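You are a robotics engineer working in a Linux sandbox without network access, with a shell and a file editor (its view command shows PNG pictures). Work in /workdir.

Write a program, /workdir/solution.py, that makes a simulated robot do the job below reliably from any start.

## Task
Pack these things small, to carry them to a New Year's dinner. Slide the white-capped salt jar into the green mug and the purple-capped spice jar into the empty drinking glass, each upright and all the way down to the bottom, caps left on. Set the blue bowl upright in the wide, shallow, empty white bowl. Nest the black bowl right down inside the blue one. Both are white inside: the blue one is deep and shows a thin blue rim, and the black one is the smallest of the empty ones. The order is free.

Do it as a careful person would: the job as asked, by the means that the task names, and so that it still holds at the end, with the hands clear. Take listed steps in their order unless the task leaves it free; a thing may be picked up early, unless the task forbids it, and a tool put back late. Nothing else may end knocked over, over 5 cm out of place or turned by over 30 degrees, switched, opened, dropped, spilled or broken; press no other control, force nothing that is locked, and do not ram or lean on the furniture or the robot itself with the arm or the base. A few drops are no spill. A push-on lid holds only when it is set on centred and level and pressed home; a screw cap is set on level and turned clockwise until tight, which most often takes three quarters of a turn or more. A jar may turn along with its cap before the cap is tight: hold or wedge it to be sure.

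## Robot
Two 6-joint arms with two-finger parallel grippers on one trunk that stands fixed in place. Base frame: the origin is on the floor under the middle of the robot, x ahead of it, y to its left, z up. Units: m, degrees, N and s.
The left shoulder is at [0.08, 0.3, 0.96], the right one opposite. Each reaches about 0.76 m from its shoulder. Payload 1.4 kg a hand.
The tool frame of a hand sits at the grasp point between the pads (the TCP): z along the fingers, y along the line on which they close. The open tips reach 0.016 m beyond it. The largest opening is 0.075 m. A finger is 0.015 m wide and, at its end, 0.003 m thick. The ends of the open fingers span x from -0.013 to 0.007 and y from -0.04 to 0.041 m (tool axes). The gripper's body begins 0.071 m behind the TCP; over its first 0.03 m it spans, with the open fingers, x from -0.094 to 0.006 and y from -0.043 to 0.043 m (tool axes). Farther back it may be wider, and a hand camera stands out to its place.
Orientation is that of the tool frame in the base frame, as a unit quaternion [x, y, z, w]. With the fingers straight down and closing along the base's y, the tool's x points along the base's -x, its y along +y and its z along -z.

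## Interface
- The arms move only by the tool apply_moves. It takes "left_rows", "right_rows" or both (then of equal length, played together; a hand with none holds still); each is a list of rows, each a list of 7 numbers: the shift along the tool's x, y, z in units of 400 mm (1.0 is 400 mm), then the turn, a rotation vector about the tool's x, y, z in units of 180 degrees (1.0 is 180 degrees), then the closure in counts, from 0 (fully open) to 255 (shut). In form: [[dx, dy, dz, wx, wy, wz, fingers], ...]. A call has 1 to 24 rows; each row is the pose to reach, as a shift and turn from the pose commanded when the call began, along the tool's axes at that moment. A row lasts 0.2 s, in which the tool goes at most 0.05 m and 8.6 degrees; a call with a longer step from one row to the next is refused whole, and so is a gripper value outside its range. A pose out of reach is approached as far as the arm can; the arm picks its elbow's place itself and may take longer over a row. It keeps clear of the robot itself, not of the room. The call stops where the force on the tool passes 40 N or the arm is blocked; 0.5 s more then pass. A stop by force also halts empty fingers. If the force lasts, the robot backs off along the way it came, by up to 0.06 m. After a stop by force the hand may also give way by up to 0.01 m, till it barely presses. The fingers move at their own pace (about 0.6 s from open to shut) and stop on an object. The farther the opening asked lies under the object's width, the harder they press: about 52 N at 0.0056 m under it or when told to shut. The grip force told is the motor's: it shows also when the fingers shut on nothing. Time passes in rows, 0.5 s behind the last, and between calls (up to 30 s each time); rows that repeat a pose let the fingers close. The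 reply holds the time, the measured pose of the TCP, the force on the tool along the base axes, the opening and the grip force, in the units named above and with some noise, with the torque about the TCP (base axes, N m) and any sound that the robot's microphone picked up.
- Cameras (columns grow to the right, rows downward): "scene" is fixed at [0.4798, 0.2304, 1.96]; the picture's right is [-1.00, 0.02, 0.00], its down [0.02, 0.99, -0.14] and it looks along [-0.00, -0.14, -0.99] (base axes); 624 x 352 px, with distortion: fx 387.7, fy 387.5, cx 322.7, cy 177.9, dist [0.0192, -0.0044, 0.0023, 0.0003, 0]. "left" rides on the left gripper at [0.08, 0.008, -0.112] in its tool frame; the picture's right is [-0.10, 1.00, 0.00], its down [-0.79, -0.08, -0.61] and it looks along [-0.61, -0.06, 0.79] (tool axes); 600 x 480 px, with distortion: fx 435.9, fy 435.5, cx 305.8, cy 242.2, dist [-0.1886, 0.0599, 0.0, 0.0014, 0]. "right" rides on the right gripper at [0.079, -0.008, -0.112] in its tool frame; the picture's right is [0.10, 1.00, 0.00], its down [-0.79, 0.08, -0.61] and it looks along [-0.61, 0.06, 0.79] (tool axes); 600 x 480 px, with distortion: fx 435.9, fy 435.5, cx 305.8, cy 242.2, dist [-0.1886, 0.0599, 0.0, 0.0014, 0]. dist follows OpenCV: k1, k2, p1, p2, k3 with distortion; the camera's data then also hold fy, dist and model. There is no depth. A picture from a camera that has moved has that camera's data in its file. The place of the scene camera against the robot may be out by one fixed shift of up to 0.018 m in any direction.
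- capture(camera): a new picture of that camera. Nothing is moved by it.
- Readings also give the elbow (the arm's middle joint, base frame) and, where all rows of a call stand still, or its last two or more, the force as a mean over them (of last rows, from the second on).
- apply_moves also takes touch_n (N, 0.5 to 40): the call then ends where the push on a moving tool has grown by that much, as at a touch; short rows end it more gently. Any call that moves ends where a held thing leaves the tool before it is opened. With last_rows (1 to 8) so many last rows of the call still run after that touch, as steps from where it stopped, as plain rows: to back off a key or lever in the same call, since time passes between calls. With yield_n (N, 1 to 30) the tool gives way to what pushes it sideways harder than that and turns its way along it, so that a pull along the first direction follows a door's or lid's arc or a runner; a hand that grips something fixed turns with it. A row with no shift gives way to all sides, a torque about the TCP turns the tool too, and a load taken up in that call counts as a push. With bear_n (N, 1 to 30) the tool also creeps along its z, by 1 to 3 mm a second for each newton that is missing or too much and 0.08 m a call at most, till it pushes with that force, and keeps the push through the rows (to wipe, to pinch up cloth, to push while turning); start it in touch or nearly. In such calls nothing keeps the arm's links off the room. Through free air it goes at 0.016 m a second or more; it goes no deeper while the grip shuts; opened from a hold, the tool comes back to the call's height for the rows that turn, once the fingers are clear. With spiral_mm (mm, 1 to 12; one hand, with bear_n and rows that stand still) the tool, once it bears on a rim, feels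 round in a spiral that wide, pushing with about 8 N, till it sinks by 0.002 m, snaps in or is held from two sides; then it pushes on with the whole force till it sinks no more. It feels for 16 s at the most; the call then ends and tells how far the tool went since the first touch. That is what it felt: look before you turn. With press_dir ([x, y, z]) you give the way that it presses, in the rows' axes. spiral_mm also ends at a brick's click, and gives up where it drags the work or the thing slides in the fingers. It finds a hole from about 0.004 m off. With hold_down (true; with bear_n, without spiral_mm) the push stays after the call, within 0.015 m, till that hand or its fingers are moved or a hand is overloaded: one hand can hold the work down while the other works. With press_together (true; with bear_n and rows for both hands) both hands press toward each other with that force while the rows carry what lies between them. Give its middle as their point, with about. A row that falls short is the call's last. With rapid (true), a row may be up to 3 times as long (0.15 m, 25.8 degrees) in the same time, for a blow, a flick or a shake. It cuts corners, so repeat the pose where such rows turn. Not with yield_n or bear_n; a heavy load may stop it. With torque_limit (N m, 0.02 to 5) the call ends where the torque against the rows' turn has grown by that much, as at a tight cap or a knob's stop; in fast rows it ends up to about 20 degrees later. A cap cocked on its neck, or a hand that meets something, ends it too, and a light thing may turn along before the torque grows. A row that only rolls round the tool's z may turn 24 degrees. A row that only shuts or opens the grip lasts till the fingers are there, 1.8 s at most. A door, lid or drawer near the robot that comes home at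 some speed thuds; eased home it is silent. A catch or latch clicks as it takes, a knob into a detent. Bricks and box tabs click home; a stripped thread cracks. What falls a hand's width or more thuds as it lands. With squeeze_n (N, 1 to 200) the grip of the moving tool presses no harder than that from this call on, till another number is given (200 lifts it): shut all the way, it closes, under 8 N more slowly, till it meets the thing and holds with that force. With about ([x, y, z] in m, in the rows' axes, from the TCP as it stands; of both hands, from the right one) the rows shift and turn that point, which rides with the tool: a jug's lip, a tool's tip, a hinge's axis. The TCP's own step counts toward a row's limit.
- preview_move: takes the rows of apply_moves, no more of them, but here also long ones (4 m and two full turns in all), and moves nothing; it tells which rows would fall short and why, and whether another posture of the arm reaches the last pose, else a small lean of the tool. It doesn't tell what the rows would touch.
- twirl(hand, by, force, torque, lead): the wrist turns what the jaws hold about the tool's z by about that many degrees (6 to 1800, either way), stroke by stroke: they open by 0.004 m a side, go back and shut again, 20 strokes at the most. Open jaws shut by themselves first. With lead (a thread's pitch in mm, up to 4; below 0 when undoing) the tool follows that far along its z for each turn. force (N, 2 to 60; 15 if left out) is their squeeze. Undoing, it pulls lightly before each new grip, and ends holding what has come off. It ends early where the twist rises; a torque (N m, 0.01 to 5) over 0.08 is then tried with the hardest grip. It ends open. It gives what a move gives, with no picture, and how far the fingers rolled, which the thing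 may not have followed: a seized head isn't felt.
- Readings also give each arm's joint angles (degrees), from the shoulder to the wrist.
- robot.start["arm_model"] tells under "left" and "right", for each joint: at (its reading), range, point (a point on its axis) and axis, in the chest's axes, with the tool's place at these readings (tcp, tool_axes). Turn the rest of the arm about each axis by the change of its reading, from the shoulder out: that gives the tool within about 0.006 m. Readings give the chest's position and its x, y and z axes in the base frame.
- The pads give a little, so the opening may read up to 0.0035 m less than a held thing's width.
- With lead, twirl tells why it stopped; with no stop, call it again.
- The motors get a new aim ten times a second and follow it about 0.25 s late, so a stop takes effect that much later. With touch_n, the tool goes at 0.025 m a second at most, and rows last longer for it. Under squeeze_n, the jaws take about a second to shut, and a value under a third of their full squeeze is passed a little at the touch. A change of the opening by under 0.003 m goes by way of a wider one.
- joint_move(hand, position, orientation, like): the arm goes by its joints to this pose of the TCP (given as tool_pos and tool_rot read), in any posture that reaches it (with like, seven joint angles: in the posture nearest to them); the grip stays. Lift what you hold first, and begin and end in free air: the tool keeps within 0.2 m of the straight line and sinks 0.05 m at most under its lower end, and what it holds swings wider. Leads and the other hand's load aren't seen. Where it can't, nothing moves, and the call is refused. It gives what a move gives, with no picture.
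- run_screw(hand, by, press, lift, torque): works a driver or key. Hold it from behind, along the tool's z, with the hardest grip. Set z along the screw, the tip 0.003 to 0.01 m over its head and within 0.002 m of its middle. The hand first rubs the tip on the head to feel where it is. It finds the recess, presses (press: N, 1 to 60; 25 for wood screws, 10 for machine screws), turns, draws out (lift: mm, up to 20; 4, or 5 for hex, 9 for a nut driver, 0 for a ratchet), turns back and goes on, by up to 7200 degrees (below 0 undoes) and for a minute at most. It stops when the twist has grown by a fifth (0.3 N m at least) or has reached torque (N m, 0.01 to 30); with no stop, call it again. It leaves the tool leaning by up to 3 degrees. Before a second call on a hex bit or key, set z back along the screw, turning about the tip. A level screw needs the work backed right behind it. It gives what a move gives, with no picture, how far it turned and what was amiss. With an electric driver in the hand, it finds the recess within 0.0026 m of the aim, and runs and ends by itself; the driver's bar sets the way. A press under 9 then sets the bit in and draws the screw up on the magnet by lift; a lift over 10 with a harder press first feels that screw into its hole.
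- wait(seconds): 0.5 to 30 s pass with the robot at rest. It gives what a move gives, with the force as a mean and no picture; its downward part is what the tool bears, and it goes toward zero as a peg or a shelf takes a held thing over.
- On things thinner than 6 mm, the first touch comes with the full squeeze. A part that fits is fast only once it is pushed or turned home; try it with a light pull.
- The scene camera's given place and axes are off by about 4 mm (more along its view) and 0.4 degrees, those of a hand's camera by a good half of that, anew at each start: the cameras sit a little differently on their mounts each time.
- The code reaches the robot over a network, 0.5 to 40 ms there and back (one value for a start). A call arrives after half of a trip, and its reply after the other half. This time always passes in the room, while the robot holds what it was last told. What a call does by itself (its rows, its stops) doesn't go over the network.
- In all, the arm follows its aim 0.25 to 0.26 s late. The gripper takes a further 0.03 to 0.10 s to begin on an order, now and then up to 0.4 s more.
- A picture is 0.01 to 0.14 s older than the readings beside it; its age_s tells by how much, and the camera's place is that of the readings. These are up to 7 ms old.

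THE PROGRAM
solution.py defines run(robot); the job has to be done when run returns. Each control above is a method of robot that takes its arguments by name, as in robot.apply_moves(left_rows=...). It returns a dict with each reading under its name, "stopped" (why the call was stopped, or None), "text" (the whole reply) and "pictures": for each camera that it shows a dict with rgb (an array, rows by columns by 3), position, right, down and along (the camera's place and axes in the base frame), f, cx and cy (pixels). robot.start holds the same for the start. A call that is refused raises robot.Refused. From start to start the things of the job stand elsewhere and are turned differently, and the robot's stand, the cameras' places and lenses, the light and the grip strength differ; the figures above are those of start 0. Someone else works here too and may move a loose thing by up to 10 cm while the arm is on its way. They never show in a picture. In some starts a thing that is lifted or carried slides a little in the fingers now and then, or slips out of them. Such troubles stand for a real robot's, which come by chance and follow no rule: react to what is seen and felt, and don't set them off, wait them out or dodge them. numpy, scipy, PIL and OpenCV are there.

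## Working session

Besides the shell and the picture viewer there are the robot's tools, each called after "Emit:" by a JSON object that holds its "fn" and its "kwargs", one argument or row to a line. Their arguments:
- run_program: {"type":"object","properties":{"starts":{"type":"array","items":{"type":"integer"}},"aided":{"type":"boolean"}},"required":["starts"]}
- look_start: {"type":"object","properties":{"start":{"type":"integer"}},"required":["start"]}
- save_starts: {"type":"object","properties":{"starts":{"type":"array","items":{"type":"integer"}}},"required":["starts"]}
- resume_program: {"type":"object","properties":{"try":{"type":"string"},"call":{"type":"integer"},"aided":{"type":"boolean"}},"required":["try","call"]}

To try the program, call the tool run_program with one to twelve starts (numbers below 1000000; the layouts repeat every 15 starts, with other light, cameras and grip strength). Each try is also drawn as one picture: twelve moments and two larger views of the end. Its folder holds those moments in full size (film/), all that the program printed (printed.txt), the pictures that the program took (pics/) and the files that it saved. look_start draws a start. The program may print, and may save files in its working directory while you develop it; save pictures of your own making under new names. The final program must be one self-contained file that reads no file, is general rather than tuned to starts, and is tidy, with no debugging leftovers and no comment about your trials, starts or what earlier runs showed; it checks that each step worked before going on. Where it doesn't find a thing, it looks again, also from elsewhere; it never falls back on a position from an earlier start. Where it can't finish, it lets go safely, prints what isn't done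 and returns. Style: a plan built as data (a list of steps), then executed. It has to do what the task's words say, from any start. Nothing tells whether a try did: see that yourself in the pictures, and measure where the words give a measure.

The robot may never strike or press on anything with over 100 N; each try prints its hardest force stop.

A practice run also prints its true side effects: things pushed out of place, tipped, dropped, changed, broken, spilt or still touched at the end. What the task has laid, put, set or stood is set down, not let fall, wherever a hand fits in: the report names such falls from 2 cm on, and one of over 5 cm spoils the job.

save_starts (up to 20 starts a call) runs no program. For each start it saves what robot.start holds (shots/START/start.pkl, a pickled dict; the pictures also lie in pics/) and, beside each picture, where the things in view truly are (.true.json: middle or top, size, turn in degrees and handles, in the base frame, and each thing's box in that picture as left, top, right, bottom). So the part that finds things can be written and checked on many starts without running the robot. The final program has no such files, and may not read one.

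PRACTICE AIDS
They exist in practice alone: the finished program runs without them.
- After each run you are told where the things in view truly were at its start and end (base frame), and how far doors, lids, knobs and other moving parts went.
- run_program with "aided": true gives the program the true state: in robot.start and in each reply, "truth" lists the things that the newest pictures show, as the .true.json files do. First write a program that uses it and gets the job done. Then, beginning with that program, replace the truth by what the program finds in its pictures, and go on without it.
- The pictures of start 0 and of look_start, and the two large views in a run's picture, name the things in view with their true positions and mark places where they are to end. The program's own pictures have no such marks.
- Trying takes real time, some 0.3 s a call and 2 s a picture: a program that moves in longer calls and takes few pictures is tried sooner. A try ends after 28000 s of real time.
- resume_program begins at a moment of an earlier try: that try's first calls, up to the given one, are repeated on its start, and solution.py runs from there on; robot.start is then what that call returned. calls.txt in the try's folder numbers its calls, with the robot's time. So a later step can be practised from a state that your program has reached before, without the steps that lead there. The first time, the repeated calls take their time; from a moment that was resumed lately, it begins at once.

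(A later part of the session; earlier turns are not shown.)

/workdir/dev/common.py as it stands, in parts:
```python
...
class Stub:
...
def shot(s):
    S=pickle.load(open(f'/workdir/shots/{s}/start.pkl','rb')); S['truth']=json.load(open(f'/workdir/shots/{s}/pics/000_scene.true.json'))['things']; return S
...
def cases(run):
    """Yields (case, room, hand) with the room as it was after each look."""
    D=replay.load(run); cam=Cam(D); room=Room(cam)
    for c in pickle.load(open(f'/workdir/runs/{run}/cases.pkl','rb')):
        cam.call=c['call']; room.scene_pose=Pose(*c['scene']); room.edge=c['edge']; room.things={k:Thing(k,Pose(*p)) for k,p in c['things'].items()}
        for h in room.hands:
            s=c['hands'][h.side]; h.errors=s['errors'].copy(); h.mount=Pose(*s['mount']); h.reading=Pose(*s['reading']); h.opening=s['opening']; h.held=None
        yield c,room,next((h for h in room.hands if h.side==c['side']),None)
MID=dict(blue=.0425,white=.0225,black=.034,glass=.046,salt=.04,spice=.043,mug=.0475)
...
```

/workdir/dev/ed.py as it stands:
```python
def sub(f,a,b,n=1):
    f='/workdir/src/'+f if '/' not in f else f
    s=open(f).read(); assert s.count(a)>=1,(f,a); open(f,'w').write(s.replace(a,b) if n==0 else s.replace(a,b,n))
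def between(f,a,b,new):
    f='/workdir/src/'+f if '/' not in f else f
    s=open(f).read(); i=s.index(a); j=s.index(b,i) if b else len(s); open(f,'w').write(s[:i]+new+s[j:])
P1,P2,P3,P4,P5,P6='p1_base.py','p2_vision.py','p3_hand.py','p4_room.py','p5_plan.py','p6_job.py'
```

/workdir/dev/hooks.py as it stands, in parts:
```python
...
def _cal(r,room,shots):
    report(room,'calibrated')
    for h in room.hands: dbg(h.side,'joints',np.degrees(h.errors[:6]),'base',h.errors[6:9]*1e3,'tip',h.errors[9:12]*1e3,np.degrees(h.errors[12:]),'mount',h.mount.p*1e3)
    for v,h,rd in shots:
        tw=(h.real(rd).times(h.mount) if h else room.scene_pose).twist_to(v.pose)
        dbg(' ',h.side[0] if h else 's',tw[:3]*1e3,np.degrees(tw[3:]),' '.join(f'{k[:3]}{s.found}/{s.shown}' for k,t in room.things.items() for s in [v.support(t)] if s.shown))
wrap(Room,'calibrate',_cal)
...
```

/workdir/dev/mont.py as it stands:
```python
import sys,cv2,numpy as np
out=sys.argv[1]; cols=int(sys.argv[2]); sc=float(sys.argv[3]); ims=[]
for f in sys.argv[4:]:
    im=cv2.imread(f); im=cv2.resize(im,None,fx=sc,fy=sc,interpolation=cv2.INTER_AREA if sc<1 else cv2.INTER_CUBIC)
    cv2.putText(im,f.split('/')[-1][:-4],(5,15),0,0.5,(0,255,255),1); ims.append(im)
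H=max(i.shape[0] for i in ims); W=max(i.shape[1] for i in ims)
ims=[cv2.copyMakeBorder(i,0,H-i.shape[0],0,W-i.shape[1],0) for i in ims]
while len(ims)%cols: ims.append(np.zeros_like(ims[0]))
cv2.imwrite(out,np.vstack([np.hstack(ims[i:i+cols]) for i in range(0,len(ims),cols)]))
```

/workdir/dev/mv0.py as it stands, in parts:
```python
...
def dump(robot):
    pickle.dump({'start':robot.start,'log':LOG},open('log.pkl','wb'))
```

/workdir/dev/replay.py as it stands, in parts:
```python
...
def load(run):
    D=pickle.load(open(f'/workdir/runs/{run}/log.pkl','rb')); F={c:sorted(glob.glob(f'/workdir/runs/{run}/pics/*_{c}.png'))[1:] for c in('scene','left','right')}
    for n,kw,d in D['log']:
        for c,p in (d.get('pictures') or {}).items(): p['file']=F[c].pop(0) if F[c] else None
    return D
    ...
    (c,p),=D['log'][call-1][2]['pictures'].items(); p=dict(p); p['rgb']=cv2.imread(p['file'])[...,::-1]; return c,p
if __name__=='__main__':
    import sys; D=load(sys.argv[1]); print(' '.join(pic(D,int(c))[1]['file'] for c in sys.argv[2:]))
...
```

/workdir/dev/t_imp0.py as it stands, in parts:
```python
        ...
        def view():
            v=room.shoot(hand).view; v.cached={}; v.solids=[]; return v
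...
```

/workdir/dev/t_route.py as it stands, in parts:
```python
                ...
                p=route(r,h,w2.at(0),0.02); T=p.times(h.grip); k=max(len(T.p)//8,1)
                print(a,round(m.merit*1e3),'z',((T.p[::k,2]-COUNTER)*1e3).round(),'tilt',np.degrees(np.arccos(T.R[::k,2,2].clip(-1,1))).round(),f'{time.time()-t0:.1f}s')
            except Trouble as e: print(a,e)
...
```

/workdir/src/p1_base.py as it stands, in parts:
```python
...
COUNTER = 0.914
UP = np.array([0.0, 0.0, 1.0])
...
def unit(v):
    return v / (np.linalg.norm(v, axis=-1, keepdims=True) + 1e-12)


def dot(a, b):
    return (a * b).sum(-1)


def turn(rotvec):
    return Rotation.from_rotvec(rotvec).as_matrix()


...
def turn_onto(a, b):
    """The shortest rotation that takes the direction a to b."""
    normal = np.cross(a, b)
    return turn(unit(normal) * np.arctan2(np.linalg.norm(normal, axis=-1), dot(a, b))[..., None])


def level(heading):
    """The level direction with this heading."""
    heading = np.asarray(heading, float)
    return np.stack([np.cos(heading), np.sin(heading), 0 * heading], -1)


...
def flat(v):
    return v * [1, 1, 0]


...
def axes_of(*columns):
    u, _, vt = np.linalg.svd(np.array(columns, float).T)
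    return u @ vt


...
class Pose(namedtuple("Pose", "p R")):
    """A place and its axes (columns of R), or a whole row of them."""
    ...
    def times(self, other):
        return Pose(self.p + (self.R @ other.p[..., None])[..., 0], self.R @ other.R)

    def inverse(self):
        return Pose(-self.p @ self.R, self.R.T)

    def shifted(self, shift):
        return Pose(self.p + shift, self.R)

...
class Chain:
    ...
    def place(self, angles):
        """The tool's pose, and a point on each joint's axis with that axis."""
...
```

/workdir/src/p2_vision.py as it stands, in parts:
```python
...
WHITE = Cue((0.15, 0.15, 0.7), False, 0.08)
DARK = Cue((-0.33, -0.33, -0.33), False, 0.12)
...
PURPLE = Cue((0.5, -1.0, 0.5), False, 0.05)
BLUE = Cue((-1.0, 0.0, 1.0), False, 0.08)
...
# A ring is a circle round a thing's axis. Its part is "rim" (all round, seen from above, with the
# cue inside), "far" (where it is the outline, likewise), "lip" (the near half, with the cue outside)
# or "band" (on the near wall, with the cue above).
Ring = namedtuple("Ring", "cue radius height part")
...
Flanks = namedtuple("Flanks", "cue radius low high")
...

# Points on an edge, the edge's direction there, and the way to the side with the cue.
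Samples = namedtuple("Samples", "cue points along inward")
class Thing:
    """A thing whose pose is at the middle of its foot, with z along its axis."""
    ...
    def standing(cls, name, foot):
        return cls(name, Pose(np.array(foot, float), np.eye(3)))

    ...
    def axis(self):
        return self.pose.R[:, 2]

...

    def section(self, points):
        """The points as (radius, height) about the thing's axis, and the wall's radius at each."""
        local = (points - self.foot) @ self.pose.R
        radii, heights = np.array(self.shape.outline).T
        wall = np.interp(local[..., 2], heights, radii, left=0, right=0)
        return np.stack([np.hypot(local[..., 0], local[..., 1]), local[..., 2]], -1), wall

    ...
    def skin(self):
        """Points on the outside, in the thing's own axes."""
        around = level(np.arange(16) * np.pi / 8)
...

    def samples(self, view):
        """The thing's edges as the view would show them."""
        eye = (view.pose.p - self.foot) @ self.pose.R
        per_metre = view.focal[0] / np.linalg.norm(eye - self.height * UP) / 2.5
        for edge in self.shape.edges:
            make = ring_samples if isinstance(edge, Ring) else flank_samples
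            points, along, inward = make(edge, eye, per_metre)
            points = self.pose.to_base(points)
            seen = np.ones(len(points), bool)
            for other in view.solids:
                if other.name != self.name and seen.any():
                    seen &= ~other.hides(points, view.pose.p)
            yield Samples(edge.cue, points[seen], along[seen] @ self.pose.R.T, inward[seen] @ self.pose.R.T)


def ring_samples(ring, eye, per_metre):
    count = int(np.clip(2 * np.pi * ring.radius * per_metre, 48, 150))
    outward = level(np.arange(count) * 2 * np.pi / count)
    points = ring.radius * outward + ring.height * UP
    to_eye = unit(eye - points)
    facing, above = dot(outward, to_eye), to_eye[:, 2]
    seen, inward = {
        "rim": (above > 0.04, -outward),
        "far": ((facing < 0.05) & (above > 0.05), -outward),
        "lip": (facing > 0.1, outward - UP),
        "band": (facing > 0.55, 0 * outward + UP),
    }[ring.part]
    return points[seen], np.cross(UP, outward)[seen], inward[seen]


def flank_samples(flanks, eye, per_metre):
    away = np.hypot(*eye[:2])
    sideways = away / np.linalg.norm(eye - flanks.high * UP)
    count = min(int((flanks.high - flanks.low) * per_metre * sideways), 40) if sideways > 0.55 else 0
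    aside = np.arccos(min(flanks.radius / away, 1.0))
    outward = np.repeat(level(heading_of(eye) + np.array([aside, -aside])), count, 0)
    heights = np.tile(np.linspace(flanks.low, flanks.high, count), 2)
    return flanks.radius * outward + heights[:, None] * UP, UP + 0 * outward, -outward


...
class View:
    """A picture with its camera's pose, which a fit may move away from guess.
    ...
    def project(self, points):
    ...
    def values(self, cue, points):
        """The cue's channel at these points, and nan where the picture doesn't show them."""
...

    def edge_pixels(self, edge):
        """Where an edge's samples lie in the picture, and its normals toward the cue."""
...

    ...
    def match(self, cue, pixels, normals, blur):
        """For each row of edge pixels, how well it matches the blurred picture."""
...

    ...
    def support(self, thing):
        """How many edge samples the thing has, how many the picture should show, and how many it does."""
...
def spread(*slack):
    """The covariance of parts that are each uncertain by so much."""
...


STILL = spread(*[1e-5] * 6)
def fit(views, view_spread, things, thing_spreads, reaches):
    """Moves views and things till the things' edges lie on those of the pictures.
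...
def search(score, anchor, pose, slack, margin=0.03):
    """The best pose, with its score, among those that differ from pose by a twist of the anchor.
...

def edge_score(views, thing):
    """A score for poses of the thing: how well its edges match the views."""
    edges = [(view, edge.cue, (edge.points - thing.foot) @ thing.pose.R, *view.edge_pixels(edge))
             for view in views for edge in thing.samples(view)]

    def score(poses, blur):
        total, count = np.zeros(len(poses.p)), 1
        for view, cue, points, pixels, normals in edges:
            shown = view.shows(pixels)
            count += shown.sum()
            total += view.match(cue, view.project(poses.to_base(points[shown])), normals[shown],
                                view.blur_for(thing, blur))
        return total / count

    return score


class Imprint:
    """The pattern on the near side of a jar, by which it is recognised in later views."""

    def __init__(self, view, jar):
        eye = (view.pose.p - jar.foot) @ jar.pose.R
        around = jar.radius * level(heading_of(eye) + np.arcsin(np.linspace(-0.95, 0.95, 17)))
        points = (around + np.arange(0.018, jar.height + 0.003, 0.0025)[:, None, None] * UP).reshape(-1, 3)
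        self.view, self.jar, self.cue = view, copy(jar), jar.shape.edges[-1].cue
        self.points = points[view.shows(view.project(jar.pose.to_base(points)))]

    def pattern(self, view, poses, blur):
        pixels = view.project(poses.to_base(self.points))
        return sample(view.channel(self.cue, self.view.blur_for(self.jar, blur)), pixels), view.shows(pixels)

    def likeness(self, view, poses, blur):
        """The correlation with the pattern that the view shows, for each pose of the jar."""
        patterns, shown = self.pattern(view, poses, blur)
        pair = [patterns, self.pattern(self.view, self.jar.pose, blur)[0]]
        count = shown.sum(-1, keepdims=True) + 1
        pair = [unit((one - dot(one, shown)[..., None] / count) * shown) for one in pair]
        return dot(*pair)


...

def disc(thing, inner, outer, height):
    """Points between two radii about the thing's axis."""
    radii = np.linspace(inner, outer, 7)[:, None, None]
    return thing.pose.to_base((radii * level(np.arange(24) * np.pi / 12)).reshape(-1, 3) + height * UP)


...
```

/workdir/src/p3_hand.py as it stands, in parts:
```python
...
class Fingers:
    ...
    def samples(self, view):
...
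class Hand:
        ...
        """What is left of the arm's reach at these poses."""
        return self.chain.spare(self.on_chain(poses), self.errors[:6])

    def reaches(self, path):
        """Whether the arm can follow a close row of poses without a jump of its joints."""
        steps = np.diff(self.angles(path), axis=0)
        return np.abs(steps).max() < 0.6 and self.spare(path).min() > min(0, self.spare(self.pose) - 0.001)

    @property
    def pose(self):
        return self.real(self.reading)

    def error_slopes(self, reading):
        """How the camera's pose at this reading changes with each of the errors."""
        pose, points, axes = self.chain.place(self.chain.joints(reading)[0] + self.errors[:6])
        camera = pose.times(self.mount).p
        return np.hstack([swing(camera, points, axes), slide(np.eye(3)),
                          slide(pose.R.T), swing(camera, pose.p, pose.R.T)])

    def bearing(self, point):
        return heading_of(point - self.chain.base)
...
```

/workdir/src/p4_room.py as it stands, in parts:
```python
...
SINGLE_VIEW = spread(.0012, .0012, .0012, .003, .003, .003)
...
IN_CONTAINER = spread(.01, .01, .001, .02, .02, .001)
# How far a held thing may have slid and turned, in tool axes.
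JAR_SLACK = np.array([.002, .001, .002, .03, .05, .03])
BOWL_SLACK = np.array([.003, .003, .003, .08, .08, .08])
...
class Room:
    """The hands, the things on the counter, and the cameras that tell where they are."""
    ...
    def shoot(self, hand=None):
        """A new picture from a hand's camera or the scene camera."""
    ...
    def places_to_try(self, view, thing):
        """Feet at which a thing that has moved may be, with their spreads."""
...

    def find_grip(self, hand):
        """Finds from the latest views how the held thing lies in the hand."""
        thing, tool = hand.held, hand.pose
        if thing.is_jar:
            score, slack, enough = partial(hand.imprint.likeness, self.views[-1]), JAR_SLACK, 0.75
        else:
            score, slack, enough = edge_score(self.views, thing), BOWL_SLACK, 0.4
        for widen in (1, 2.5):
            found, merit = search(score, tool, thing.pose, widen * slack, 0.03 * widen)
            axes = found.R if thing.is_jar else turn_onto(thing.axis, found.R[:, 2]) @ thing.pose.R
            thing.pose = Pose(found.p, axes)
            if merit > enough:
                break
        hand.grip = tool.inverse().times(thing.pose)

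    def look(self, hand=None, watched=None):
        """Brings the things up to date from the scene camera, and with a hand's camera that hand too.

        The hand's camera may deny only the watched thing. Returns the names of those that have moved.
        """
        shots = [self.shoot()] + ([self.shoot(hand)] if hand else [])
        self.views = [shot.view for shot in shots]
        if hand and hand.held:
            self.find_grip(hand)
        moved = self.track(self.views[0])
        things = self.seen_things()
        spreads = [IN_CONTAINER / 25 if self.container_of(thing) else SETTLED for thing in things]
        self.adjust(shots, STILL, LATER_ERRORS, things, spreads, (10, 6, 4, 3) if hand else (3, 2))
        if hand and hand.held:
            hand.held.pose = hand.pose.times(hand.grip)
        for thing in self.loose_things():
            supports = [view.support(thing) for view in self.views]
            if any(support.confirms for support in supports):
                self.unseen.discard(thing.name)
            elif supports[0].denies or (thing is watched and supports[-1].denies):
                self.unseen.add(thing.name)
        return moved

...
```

```bash
cd /workdir && python3 - <<'E'
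exec(open('dev/ed.py').read())
sub(P2,'''    """The pattern on the near side of a jar, by which it is recognised in later views."""''','''    """The pattern on the near side of a jar's label, by which it is recognised in later views."""''')
sub(P2,'''np.arcsin(np.linspace(-0.95, 0.95, 17)))
        points = (around + np.arange(0.018, jar.height + 0.003, 0.0025)[:, None, None] * UP).reshape(-1, 3)''','''np.arcsin(np.linspace(-0.8, 0.8, 25)))
        points = (around + np.arange(0.025, 0.052, 0.0015)[:, None, None] * UP).reshape(-1, 3)''')
sub(P4,'''# How far a held thing may have slid and turned, in tool axes.
JAR_SLACK = np.array([.002, .001, .002, .03, .05, .03])''','''# How far a held thing may have slid and turned; y is the closing direction and z its own axis.
JAR_SLACK = np.array([.0012, .001, .003, .015, .02, .08])''')
between(P4,"    def find_grip(","    def look(",'''    def find_grip(self, hand):
        """Finds from the latest views how the held thing lies in the hand."""
        thing, tool = hand.held, hand.pose
        anchor = Pose(tool.p, axes_of(np.cross(tool.R[:, 1], thing.axis), tool.R[:, 1], thing.axis))
        if thing.is_jar:
            score, slack, enough = partial(hand.imprint.likeness, self.views[-1]), JAR_SLACK, 0.7
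        else:
            score, slack, enough = edge_score(self.views, thing), BOWL_SLACK, 0.4
        for widen in (1, 3):
            found, merit = search(score, anchor, thing.pose, widen * slack, 0.03 * widen)
            if merit > enough or widen == 1:
                axes = found.R if thing.is_jar else turn_onto(thing.axis, found.R[:, 2]) @ thing.pose.R
                thing.pose = Pose(found.p, axes)
            if merit > enough:
                break
        hand.grip = tool.inverse().times(thing.pose)

''')
E
cat > dev/t_lost0.py <<'E'
# collects dropped-thing cases: scene view, hand views, room state, truth
exec(open('/workdir/dev/common.py').read())
import re
def pack(v): return {**v.__dict__,'rgb':v.rgb.astype(np.uint8),'free':v.free.astype(np.uint8),'pose':tuple(v.pose),'guess':tuple(v.guess),'cached':{},'solids':[]}
out=[]
for run in sys.argv[1:]:
    C=[]; 
    for c,room,hand in cases(run):
        C.append((c,pack(room.shoot().view),hand and pack(room.shoot(hand).view)))
    for i,(c,sv,hv) in enumerate(C[1:],1):
        p=C[i-1][0]; held=[s['held'] for s in p['hands'].values() if s['held']]
        if held and not c['side'] and not any(s['held'] for s in c['hands'].values()) and 'raw' in c:
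            name=held[0]; hs=[]; j=i+1
            while j<len(C) and C[j][0]['side']: hs.append(C[j][2]); j+=1
            k=max(n for n in range(i) if not C[n][0]['side'])
            log=replay.load(run)['log']; near=None
            for n,kw,d in log[p['call']:c['call']]:
                s=p['side']
                if n=='apply_moves' and d[s+'_grip_width']<0.001:
                    near=Pose(np.array(d[s+'_tool_pos']),Rotation.from_quat(d[s+'_tool_rot']).as_matrix()).times(Pose(*p['hands'][s]['grip'])).p; break
            if near is None: continue
            raw=C[min(j,len(C)-1)][0]['raw']; T=C[min(j,len(C)-1)][0]['truth']
            cap={'salt':'coarse salt cap','spice':'garlic powder cap'}.get(name)
            # the room's frame is off by a fixed shift
            off=np.median([(Thing(n,Pose(*q)).foot+MID[n]*UP-T[n][0]) for n,q in c['things'].items() if n in T and n!=name and n not in c['unseen']],0)
            out.append(dict(run=run,call=c['call'],name=name,scene=sv,before=C[k][1],hands=hs,things=c['things'],near=near,truth=(T[name][0]+off,T[name][1]),cap=cap and np.array(raw[cap]['centre'])+off,first=c['truth'][name][0]+off,edge=c['edge']))
            print(run,c['call'],name,len(hs),near,out[-1]['truth'],(out[-1]['first']-out[-1]['truth'][0])*1e3)
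pickle.dump(out,open('/tmp/lost.pkl','wb'))
E
python3 dev/t_lost0.py 012_start15 012_start16 012_start17 012_start18 012_start19 012_start21
```

```text
012_start15 72 spice 2 [0.65 0.34 1.06] (array([0.64, 0.35, 0.97]), 0) [0. 0. 0.]
012_start15 109 black 2 [0.56 0.22 1.05] (array([0.54, 0.25, 0.95]), 6) [0. 0. 0.]
012_start15 145 blue 2 [ 0.54 -0.    1.04] (array([ 0.43, -0.07,  0.97]), 54) [0. 0. 0.]
012_start16 72 spice 2 [0.7  0.45 1.01] (array([0.65, 0.42, 0.93]), 90) [0. 0. 0.]
012_start16 108 salt 2 [ 0.67 -0.07  1.05] (array([ 0.76, -0.07,  0.94]), 90) [0. 0. 0.]
012_start16 145 black 2 [0.58 0.08 1.02] (array([0.51, 0.18, 0.95]), 0) [0. 0. 0.]
012_start16 183 blue 2 [0.55 0.01 1.02] (array([0.52, 0.  , 0.96]), 7) [0. 0. 0.]
012_start17 71 spice 2 [0.69 0.2  1.03] (array([0.62, 0.19, 0.93]), 90) [0. 0. 0.]
012_start17 107 salt 0 [ 0.63 -0.17  1.34] (array([  7.88, -45.11, -59.97]), 28) [0. 0. 0.]
012_start17 134 black 2 [0.57 0.05 1.  ] (array([0.52, 0.07, 0.95]), 1) [0. 0. 0.]
012_start17 171 blue 2 [ 0.54 -0.18  1.04] (array([ 0.47, -0.27,  0.97]), 50) [0. 0. 0.]
012_start18 76 spice 2 [0.66 0.25 1.07] (array([0.73, 0.23, 0.93]), 90) [0. 0. 0.]
012_start18 109 salt 2 [ 0.7  -0.11  1.01] (array([ 0.68, -0.16,  0.95]), 0) [0. 0. 0.]
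012_start18 149 blue 2 [ 0.55 -0.14  1.01] (array([ 0.53, -0.18,  0.97]), 39) [0. 0. 0.]
012_start19 73 spice 2 [0.66 0.28 1.03] (array([0.65, 0.26, 0.97]), 0) [0. 0. 0.]
012_start19 128 salt 2 [ 0.64 -0.15  1.2 ] (array([ 0.71, -0.18,  0.94]), 90) [0. 0. 0.]
012_start19 164 blue 2 [ 0.56 -0.08  1.02] (array([ 0.5 , -0.14,  0.96]), 0) [0. 0. 0.]
012_start21 73 spice 2 [0.67 0.33 1.06] (array([0.68, 0.31, 0.96]), 0) [0. 0. 0.]
012_start21 108 salt 2 [ 0.67 -0.08  1.07] (array([ 0.73, -0.11,  0.94]), 90) [0. 0. 0.]
012_start21 145 black 2 [ 0.56 -0.03  0.98] (array([0.56, 0.02, 0.95]), 1) [0. 0. 0.]
012_start21 182 blue 2 [ 0.52 -0.12  1.05] (array([ 0.51, -0.13,  0.96]), 1) [0. 0. 0.]
```

```bash
cd /workdir && python3 - <<'E'
exec(open('dev/ed.py').read())
sub(P2,'''def disc(thing, inner, outer, height):''','''def attitudes(thing):
    """The ways in which a thing may have come to rest, with its middle over the origin."""
    for tilt in np.radians([0, 25, 65, 90] if thing.is_jar else [0, 12, 24, 36, 48, 60]):
        count = max(int(28 * np.sin(tilt)), 1)
        for R in turn(tilt * level(np.arange(count) * 2 * np.pi / count)):
            lowest = (thing.skin() @ R[2]).min()
            yield Pose((COUNTER + 0.005 - lowest) * UP - flat(R[:, 2]) * thing.height / 2, R)


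def fallen_things(view, thing, count):
    """The likeliest poses, as things, in which a view from above shows a thing near its last place."""
    steps = np.arange(-0.18, 0.181, 0.005)
    shifts = np.stack(np.meshgrid(steps, steps, [0.0]), -1).reshape(-1, 3)
    bare = copy(view)
    bare.solids = []
    options = []
    for pose in attitudes(thing):
        trial = Thing(thing.name, pose.shifted(flat(thing.foot)))
        moves = (view.project(trial.top + shifts) - view.project(trial.top))[:, None]
        evidence = -30 * dot(shifts, shifts)
        for edge in trial.samples(bare):
            pixels, normals = view.edge_pixels(edge)
            evidence += view.match(edge.cue, pixels + moves, normals, 1.2) - CHANCE * len(pixels)
        options.append((evidence.max(), Thing(thing.name, trial.pose.shifted(shifts[evidence.argmax()]))))
    chosen = []
    for _, trial in sorted(options, key=lambda option: -option[0]):
        if all(np.linalg.norm(trial.top - other.top) + np.linalg.norm(trial.foot - other.foot) > 0.035
               for other in chosen):
            chosen.append(trial)
    return chosen[:count]


def disc(thing, inner, outer, height):''')
sub(P2,'''def edge_score(views, thing):''','''# How well an edge sample matches a picture by chance.
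CHANCE = 0.15


def edge_score(views, thing):''')
E
cat > dev/t_lost.py <<'E'
exec(open('/workdir/dev/common.py').read())
C=pickle.load(open('/tmp/lost.pkl','rb'))
def mk(d):
    v=View.__new__(View); v.__dict__=dict(d); v.rgb=d['rgb'].astype(np.float32); v.free=d['free'].astype(np.float32); v.pose=v.guess=Pose(*d['pose']); v.cached={}; return v
def err(t,c):
    e=np.linalg.norm(t.foot+MID[t.name]*t.axis-c['truth'][0])*1e3
    a=np.degrees(np.arccos(np.clip(dot(t.axis,unit(c['cap']-c['truth'][0])),-1,1))) if t.is_jar and c['truth'][1]>20 else abs(np.degrees(t.tilt)-c['truth'][1])
    return f'{e:.0f}/{a:.0f}'
def load(c):
    solids=[Thing(k,Pose(*p)) for k,p in c['things'].items() if k not in(c['name'],'glass')]
    V=[mk(c['scene'])]+[mk(h) for h in c['hands']]
    for v in V: v.solids=solids
    return V
def changed(v,b):
    d=copy(v); d.cached={}; d.free=v.free*b.free; d.rgb=v.rgb-b.rgb+np.percentile(v.rgb[v.free>0][::7],70,axis=0).astype(np.float32); return d
if __name__=='__main__':
  for c in C:
    if c['truth'][0][2]<0: continue
    V=load(c); t=Thing.standing(c['name'],c['near']); o=f"{c['run'][-2:]} {c['name']:5s} {c['truth'][1]:2d}"
    for v in (V[0],changed(V[0],mk(c['before']))):
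        t0=time.time(); L=fallen_things(v,t,6); o+=' | '+' '.join(f'{err(x,c):7s}' for x in L)
    print(o,f'{time.time()-t0:.1f}s',flush=True)
E
python3 dev/t_lost.py
```

```text
15 spice  0 | 8/0     17/25   15/25   17/25   36/65   38/65   | 8/0     17/25   15/25   36/65   17/25   18/25   1.0s
15 black  6 | 38/30   23/18   48/42   211/54  170/54  146/42  | 38/30   48/42   23/18   14/30   24/54   13/6    1.9s
15 blue  54 | 14/6    168/18  164/30  163/6   47/6    190/18  | 14/6    39/6    24/6    58/6    127/30  33/6    2.3s
16 spice 90 | 7/8     51/73   22/28   50/98   81/154  32/75   | 7/8     51/73   50/98   22/28   81/154  17/34   0.7s
16 salt  90 | 82/180  108/77  202/27  203/30  117/64  179/116 | 67/90   36/27   68/90   82/65   82/180  60/141  0.4s
16 black  0 | 29/36   291/60  111/60  25/36   114/60  268/60  | 29/36   25/36   16/36   33/36   8/12    17/48   1.3s
16 blue   7 | 10/5    15/17   19/17   166/29  39/29   15/29   | 9/5     13/29   14/41   45/29   16/17   34/29   1.6s
17 spice 90 | 6/4     36/130  39/83   32/26   26/94   28/68   | 36/130  6/4     26/94   39/83   32/26   28/68   0.7s
17 black  1 | 31/35   35/47   26/23   52/59   22/35   50/47   | 35/47   16/23   12/11   45/59   29/47   31/35   1.1s
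17 blue  50 | 5/2     49/14   67/2    162/26  68/2    172/2   | 49/14   5/2     67/2    71/2    23/2    37/10   1.6s
18 spice 90 | 34/151  26/26   21/42   28/168  30/130  8/27    | 26/26   34/151  32/168  22/42   19/27   56/112  0.7s
18 salt   0 | 23/25   21/25   5/0     20/25   38/65   36/65   | 23/25   5/0     18/25   18/25   34/65   25/90   0.4s
18 blue  39 | 215/27  11/3    214/15  21/21   220/15  197/15  | 11/3    24/21   88/21   138/9   133/3   22/21   1.8s
19 spice  0 | 19/25   8/0     15/25   43/65   44/65   42/65   | 19/25   8/0     15/25   43/65   44/65   40/65   0.7s
19 salt  90 | 22/28   38/37   176/16  44/25   247/38  178/42  | 27/84   22/28   10/16   37/72   38/37   44/25   0.4s
19 blue   0 | 17/12   41/60   27/48   195/48  22/24   215/36  | 17/12   37/60   20/24   32/24   31/36   19/36   1.7s
21 spice  0 | 18/25   5/0     37/65   36/65   21/25   33/65   | 31/65   18/25   5/0     37/65   37/65   35/65   0.7s
21 salt  90 | 119/107 199/25  196/79  28/65   110/69  188/34  | 26/70   46/65   30/107  33/90   66/81   19/27   0.4s
21 black  1 | 37/47   15/23   51/59   173/47  26/35   153/47  | 30/35   37/47   19/35   23/35   14/11   54/59   1.4s
21 blue   1 | 6/1     29/47   16/23   16/23   14/23   15/23   | 13/11   29/47   48/59   35/47   23/23   16/35   2.2s
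```

```bash
cd /workdir && cat > dev/x6.py <<'E'
exec(open('/workdir/dev/t_lost.py').read().split("if __name__")[0])
rows=[]
for c in C:
    if c['truth'][0][2]<0 or (c['run'][-2:],c['name']) not in (('16','salt'),('19','salt'),('21','salt'),('18','spice'),('16','black')): continue
    V=load(c); b=mk(c['before']); ce=tuple(map(float,V[0].project(c['truth'][0])))
    d=np.linalg.norm(cv2.GaussianBlur(V[0].rgb-b.rgb,(0,0),1),axis=-1)*4
    ims=[cv2.resize(cv2.getRectSubPix(x.astype(np.float32),(120,120),ce),(300,300),interpolation=cv2.INTER_CUBIC) for x in (V[0].rgb,np.dstack([d]*3))]
    ims+=[cv2.getRectSubPix(v.rgb,(300,300),tuple(map(float,v.project(c['truth'][0])))) for v in V[1:]]
    rows.append(np.hstack(ims)[...,::-1].clip(0,255))
cv2.imwrite('view/m.png',np.vstack(rows))
E
python3 dev/x6.py
```

```text
[ WARN:0@0.352] global loadsave.cpp:1063 imwrite_ Unsupported depth image for selected encoder is fallbacked to CV_8U.
```

View /workdir/view/m.png

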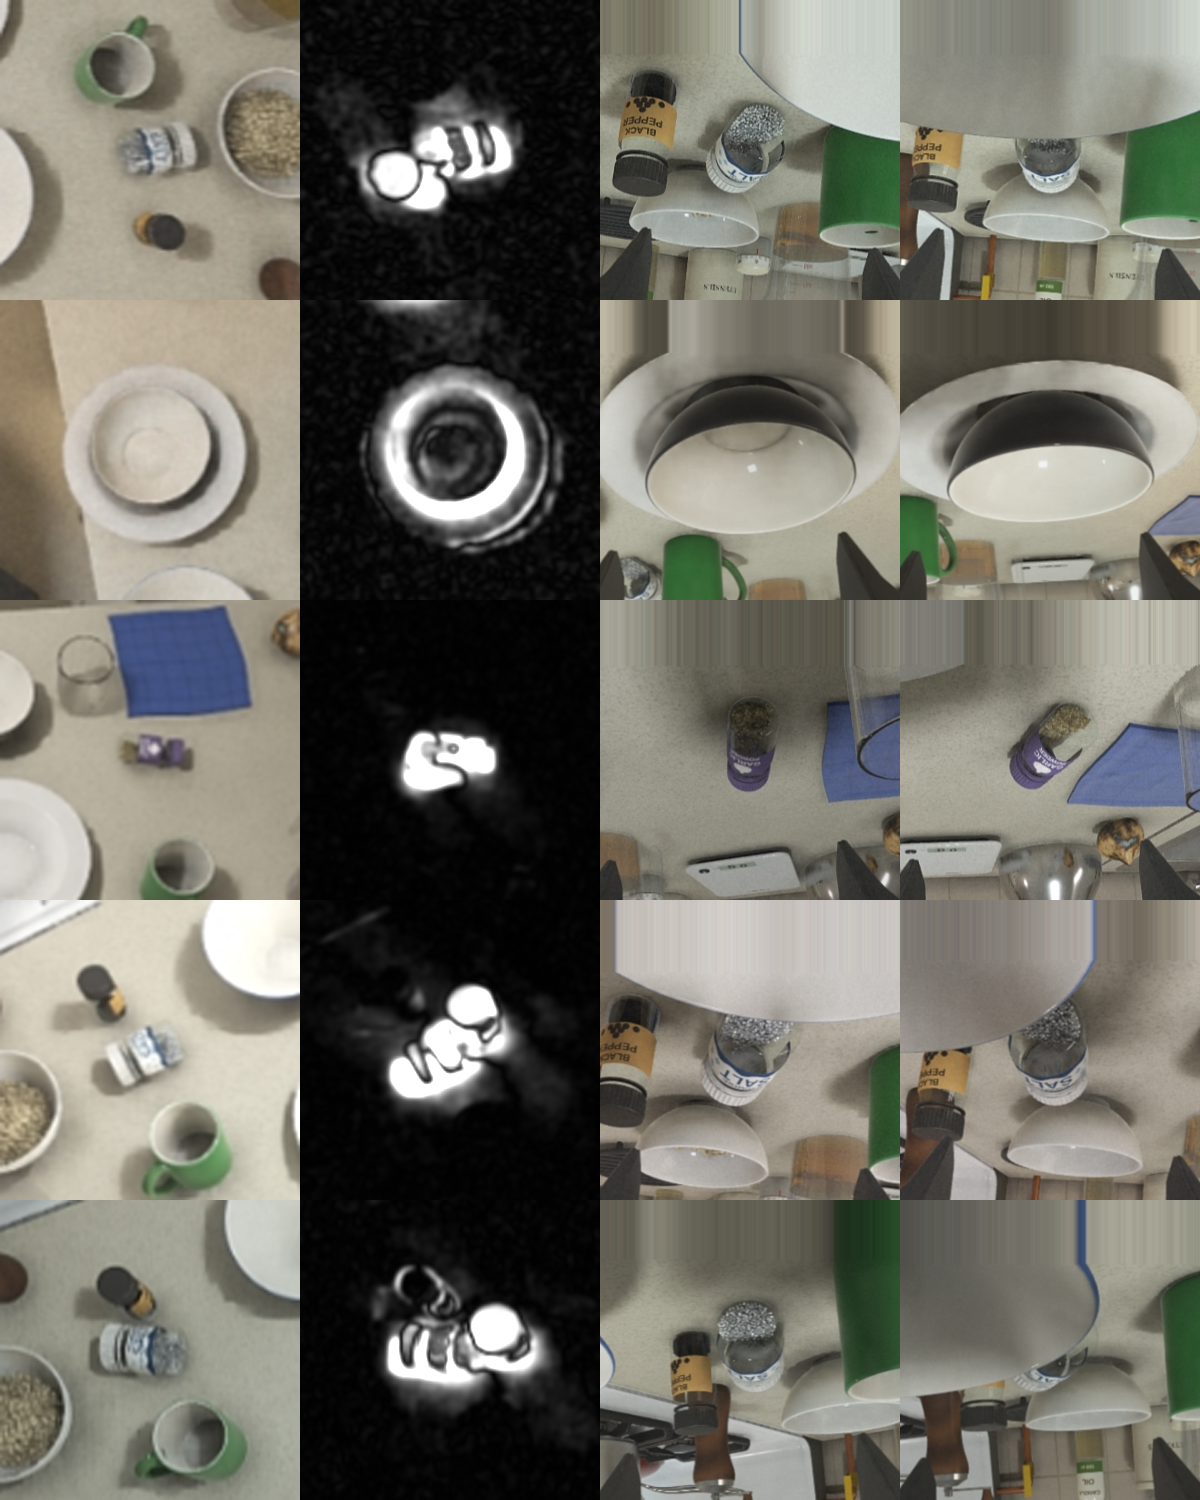

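```bash
cd /workdir && python3 - <<'E'
exec(open('dev/ed.py').read())
sub(P2,'''# cue inside), "far" (where it is the outline, likewise), "lip" (the near half, with the cue outside)
# or "band" (on the near wall, with the cue above).''','''# cue inside), "far" (where it is the outline, likewise), "lip" (the near half, with the cue outside),
# "band" (on the near wall, with the cue above) or "hem" (likewise, with the cue below).''')
sub(P2,'''        "band": (facing > 0.55, 0 * outward + UP),
''','''        "band": (facing > 0.55, 0 * outward + UP),
        "hem": (facing > 0.55, 0 * outward - UP),
''')
sub(P2,'''# Points on an edge, the edge's''','''# Further edges that show when a jar lies on its side.
LYING_EDGES = {
    "salt": [Ring(WHITE, .0264, .083, "hem"), Flanks(WHITE, .0264, .069, .081), Ring(WHITE, .0264, .067, "band"),
             Ring(WHITE, .027, .053, "hem"), Flanks(BLUE, .027, .03, .05), Flanks(DARK, .026, .003, .018),
             Ring(DARK, .025, .002, "band")],
    "spice": [Ring(PURPLE, .0194, .089, "hem"), Ring(PURPLE, .02, .053, "hem"), Flanks(DARK, .019, .003, .018),
              Ring(DARK, .018, .002, "band")],
}

# Points on an edge, the edge's''')
sub(P2,'''    def section(self, points):''','''    @property
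    def lies(self):
        return self.is_jar and self.tilt > np.pi / 4

    def section(self, points):''')
sub(P2,"for edge in self.shape.edges:\n            make","for edge in self.shape.edges + (LYING_EDGES[self.name] if self.lies else []):\n            make")
sub(P2,"count = min(int((flanks.high - flanks.low) * per_metre * sideways), 40) if sideways > 0.55 else 0","count = int(np.clip((flanks.high - flanks.low) * per_metre * sideways, 3, 40)) if sideways > 0.55 else 0")
between(P2,"def attitudes(","def disc(",'''def attitudes(thing):
    """The ways in which a fallen thing may rest, with its middle over the origin."""
    for tilt in np.radians([70, 90] if thing.is_jar else [0, 15, 28, 40, 52, 62]):
        count = max(int(28 * np.sin(tilt)), 1)
        for R in turn(tilt * level(np.arange(count) * 2 * np.pi / count)):
            lowest = (thing.skin() @ R[2]).min()
            yield Pose((COUNTER - lowest) * UP - flat(R[:, 2]) * thing.height / 2, R)


def fallen_things(view, thing, count):
    """The likeliest poses, as things, in which a view from above shows a thing near its last place."""
    steps = np.arange(-0.18, 0.181, 0.004)
    shifts = np.stack(np.meshgrid(steps, steps, [0.0]), -1).reshape(-1, 3)
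    bare = copy(view)
    bare.solids = []
    options = []
    for pose in attitudes(thing):
        trial = Thing(thing.name, pose.shifted(flat(thing.foot)))
        moves = (view.project(trial.top + shifts) - view.project(trial.top))[:, None]
        edges = list(trial.samples(bare))[:None if thing.is_jar else 1]
        match = 0
        for edge in edges:
            pixels, normals = view.edge_pixels(edge)
            match += view.match(edge.cue, pixels + moves, normals, 1.2)
        match = match / (sum(len(edge.points) for edge in edges) + 1) - 2 * dot(shifts, shifts)
        options.append((match.max(), Thing(thing.name, trial.pose.shifted(shifts[match.argmax()]))))
    chosen = []
    for _, trial in sorted(options, key=lambda option: -option[0]):
        if all(np.linalg.norm(trial.top - other.top) + np.linalg.norm(trial.foot - other.foot) > 0.04
               for other in chosen):
            chosen.append(trial)
    return chosen[:count]


''')
sub(P2,'''# How well an edge sample matches a picture by chance.
CHANCE = 0.15


''','')
E
python3 dev/t_lost.py
```

```text
15 spice  0 | 41/70   44/70   36/90   40/70   58/90   35/90   | 36/90   40/70   41/70   37/90   41/70   45/70   1.8s
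15 black  6 | 10/34   29/22   9/9     52/46   44/34   160/56  | 10/34   29/22   49/46   10/9    31/34   11/22   2.1s
15 blue  54 | 12/8    165/14  179/14  158/2   170/39  170/8   | 12/8    28/8    20/2    20/14   139/2   139/39  2.5s
16 spice 90 | 5/5     14/26   11/95   14/21   20/81   54/85   | 5/5     16/26   11/95   20/81   16/23   54/85   1.5s
16 salt  90 | 13/21   6/13    81/180  6/26    41/167  27/159  | 13/21   6/13    45/180  6/26    27/159  4/154   1.7s
16 black  0 | 32/40   11/40   28/40   22/28   15/40   9/28    | 26/40   11/40   34/40   15/40   26/28   9/28    1.3s
16 blue   7 | 9/21    37/33   9/7     58/45   37/21   16/21   | 62/45   7/21    48/33   6/7     25/21   14/45   2.1s
17 spice 90 | 5/4     20/20   42/176  38/153  8/22    29/94   | 5/4     21/20   29/94   35/143  13/99   27/68   1.6s
17 black  1 | 27/39   15/27   24/27   22/51   47/51   3/1     | 16/27   34/51   3/1     22/39   16/27   24/61   1.3s
17 blue  50 | 5/2     55/10   160/22  176/10  41/22   157/10  | 3/2     55/10   37/22   75/2    15/12   10/12   2.3s
18 spice 90 | 17/22   1/1     28/159  32/168  34/166  3/25    | 1/1     17/21   30/159  32/168  14/30   34/166  1.7s
18 salt   0 | 42/70   39/70   27/90   27/70   16/90   43/70   | 25/90   36/70   42/70   41/90   26/70   10/70   1.6s
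18 blue  39 | 14/13   77/23   213/24  166/1   174/1   213/11  | 14/13   87/23   31/23   140/13  47/13   68/23   2.1s
19 spice  0 | 37/90   51/70   38/90   49/70   38/70   51/70   | 47/70   49/70   51/70   48/70   47/70   40/70   1.5s
19 salt  90 | 4/3     43/177  42/160  21/22   21/29   208/87  | 4/3     41/160  36/42   21/22   49/93   34/20   1.8s
19 blue   0 | 4/0     39/62   190/52  201/40  34/40   20/40   | 39/62   4/0     18/15   34/40   24/40   22/28   2.3s
21 spice  0 | 25/70   32/90   44/70   38/70   43/70   36/70   | 26/90   36/70   44/70   25/70   41/70   27/90   1.8s
21 salt  90 | 4/11    14/21   8/27    48/178  30/90   59/159  | 6/2     15/21   24/159  15/159  20/40   55/92   1.7s
21 black  1 | 14/27   28/39   4/1     49/61   46/51   15/27   | 13/27   28/39   4/1     22/39   49/61   31/27   2.1s
21 blue   1 | 4/1     26/39   34/51   10/27   56/61   15/27   | 4/1     39/51   25/39   10/27   55/61   12/27   2.5s
```

```bash
cd /workdir && cat > dev/t_lost2.py <<'E'
exec(open('/workdir/dev/t_lost.py').read().split("if __name__")[0])
def worth(views,t):
    S=np.sum([v.support(t) for v in views],0); return S[2]/(S[1]+25)
room=Room(Stub(shot(0)))
FALLEN=spread(.008,.008,.008,.15,.15,.15); LYING=spread(.008,.008,.002,.05,.05,.15)
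for c in C:
    if c['truth'][0][2]<0: continue
    V=load(c); t=Thing.standing(c['name'],flat(c['near'])+COUNTER*UP); o=f"{c['run'][-2:]} {c['name']:5s} {c['truth'][1]:2d}"; t0=time.time()
    room.things={k:Thing(k,Pose(*p)) for k,p in c['things'].items()}; room.things[t.name]=t; room.unseen={t.name}
    T=[(Thing.standing(t.name,f),s) for f,s in room.places_to_try(V[0],t) if np.linalg.norm(f-t.foot)<0.25]+[(x,LYING if x.is_jar else FALLEN) for x in fallen_things(V[0],t,5)]
    for x,s in T: fit(V[:1],STILL,[x],[s],(4,3,2))
    L=sorted([x for x,s in T],key=lambda x:-worth(V[:1],x)); o+=' | '+' '.join(f'{err(x,c):6s} {worth(V[:1],x):.2f}' for x in L[:3])
    for x,s in T:
        x.pose=search(edge_score(V[:2],x),Pose((x.top+x.foot)/2,np.eye(3)),x.pose,np.minimum(np.sqrt(np.diag(s)),[.005]*3+[.1]*3)*[1,1,1.5,1,1,1])[0]
        fit(V[:2],block_diag(STILL,SINGLE_VIEW),[x],[s/4],(4,3,2))
        for v in V: v.pose=v.guess
    L=sorted([x for x,s in T],key=lambda x:-worth(V[:2],x)); o+=' | '+' '.join(f'{err(x,c):6s} {worth(V[:2],x):.2f}' for x in L[:3])
    print(o,[f'{s.found}/{s.shown}' for s in [v.support(L[0]) for v in V]],f'{time.time()-t0:.1f}s',flush=True)
E
python3 dev/t_lost2.py
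```

```text
15 spice  0 | 1/0    0.65 39/69  0.28 41/70  0.28 | 1/0    0.58 9/1    0.43 41/70  0.32 ['44/44', '56/102', '37/111'] 3.8s
15 black  6 | 30/24  0.63 9/34   0.53 8/4    0.52 | 9/34   0.42 1/0    0.39 42/27  0.35 ['76/114', '7/60', '2/59'] 4.4s
15 blue  54 | 10/0   0.76 170/39 0.49 158/6  0.36 | 2/0    0.79 173/37 0.37 166/16 0.25 ['125/137', '84/102', '65/101'] 4.7s
16 spice 90 | 4/4    0.54 35/90  0.38 15/17  0.36 | 2/2    0.46 2/2    0.41 11/14  0.29 ['67/118', '37/82', '49/112'] 3.8s
16 salt  90 | 4/3    0.50 13/20  0.46 74/178 0.41 | 3/0    0.50 4/10   0.50 10/20  0.40 ['62/99', '3/6', '0/0'] 3.5s
16 black  0 | 19/19  0.62 12/37  0.56 31/31  0.53 | 1/0    0.83 2/0    0.81 33/24  0.38 ['49/72', '202/207', '187/208'] 3.3s
16 blue   7 | 6/6    0.53 6/7    0.52 6/21   0.44 | 1/0    0.83 11/3   0.31 42/31  0.28 ['55/79', '201/205', '36/206'] 3.8s
17 spice 90 | 5/3    0.49 51/90  0.46 20/19  0.43 | 4/3    0.51 16/13  0.45 6/8    0.40 ['70/118', '17/29', '0/33'] 3.4s
17 black  1 | 3/1    0.51 14/28  0.49 28/25  0.46 | 3/1    0.83 5/1    0.48 11/7   0.37 ['50/74', '202/206', '74/208'] 3.1s
17 blue  50 | 4/0    0.67 164/24 0.36 62/7   0.33 | 1/0    0.71 56/1   0.35 165/25 0.30 ['87/108', '92/118', '64/143'] 3.2s
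18 spice 90 | 2/1    0.64 15/18  0.59 43/90  0.49 | 3/2    0.64 15/18  0.38 25/160 0.31 ['72/88', '7/10', '18/58'] 3.6s
18 salt   0 | 2/0    0.54 28/69  0.29 39/70  0.25 | 2/0    0.64 199/1  0.32 37/65  0.31 ['29/29', '56/78', '76/80'] 3.9s
18 blue  39 | 16/13  0.30 241/39 0.26 171/4  0.25 | 3/0    0.57 218/30 0.27 87/32  0.22 ['69/109', '39/57', '0/49'] 3.2s
19 spice  0 | 3/0    0.54 49/69  0.29 39/69  0.28 | 3/0    0.84 40/68  0.31 22/1   0.31 ['28/28', '106/107', '63/110'] 3.5s
19 salt  90 | 4/1    0.60 20/22  0.39 45/178 0.31 | 5/3    0.55 5/1    0.54 41/169 0.34 ['72/99', '4/14', '0/0'] 3.5s
19 blue   0 | 2/1    0.61 3/0    0.56 38/59  0.53 | 3/0    0.72 3/0    0.65 38/59  0.37 ['75/108', '163/197', '109/205'] 3.8s
21 spice  0 | 2/0    0.54 31/69  0.22 31/90  0.22 | 2/0    0.81 2/0    0.79 33/72  0.24 ['29/29', '100/106', '107/109'] 3.8s
21 salt  90 | 4/5    0.60 13/20  0.47 7/27   0.34 | 4/4    0.57 10/18  0.46 135/89 0.41 ['68/94', '0/0', '0/0'] 3.5s
21 black  1 | 30/39  0.68 13/28  0.67 2/1    0.55 | 2/1    0.84 1/0    0.75 29/36  0.47 ['60/84', '204/206', '152/208'] 4.6s
21 blue   1 | 5/1    0.66 3/1    0.62 3/1    0.61 | 3/1    0.78 3/1    0.77 3/0    0.76 ['83/111', '181/204', '145/205'] 4.3s
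```

```bash
cd /workdir && ls runs/012_start15/look1[01]*; python3 dev/mont.py view/m.png 3 0.8 runs/012_start15/look109s.jpg $(ls runs/012_start15/look11*h.jpg | head -2); grep -A12 "DROP black" runs/012_start15/debug.txt | tail -3 | cut -c1-200;  grep -A26 "DROP black" runs/012_start15/debug.txt | grep -A1 "LOOK" | cut -c1-220
```

```text
runs/012_start15/look103h.jpg
runs/012_start15/look103s.jpg
runs/012_start15/look109s.jpg
runs/012_start15/look113h.jpg
runs/012_start15/look113s.jpg
runs/012_start15/look117h.jpg
runs/012_start15/look117s.jpg
runs/012_start15/look119s.jpg
LOOK   hand [-0.9  0.4  1.8] blue[-0.9 -1.   0.7] black[2.2 3.6 0.7]tilt0.1/6
       whi108/114 blu86/129 bla55/81 mug33/44 gla32/48 sal27/27 spi48/48 pep26/26 || whi61/65 bla41/206 mug78/91 gla50/64 sal19/19 spi26/39
  #114 l n6 t154 d[ 23.28 -74.54  12.35] p[ 390.6  191.2 1085.7] F[4.1, -4.2, 4.2] w75.0 g0.0   
LOOK {'black'}  blue[-0.9 -1.   0.7] black[ 1.5  2.5 -4. ]tilt0.0/6
       whi107/117 blu86/129 bla51/81 mug34/44 gla30/48 sal27/27 spi45/48 pep26/26
--
LOOK   hand [-0.9  0.4  1.8] blue[-0.9 -1.   0.7] black[2.2 3.6 0.7]tilt0.1/6
       whi108/114 blu86/129 bla55/81 mug33/44 gla32/48 sal27/27 spi48/48 pep26/26 || whi61/65 bla41/206 mug78/91 gla50/64 sal19/19 spi26/39
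--
LOOK   hand [-0.7 -0.6 -1.3] blue[-0.9 -1.   0.7] black[1.5 3.8 2. ]tilt0.2/6
       whi97/106 blu87/129 bla63/81 mug33/44 gla32/48 sal27/27 spi47/48 pep26/26 || whi52/61 bla29/208 mug104/124 gla25/78 spi38/60
--
LOOK   blue[-0.9 -1.   0.7] black[1.3 2.9 2. ]tilt0.2/6
       whi107/115 blu86/129 bla50/81 mug34/44 gla35/48 sal27/27 spi47/48 pep26/26
--
LOOK   hand [-0.4 -0.4  2.6] white[-1.2 -1.6  0.7] blue[-0.8 -1.1  0.9]
       whi107/115 blu87/129 bla49/81 mug33/44 gla35/48 sal27/27 spi48/48 pep26/26 || blu62/73 sal14/14 pep25/25
```

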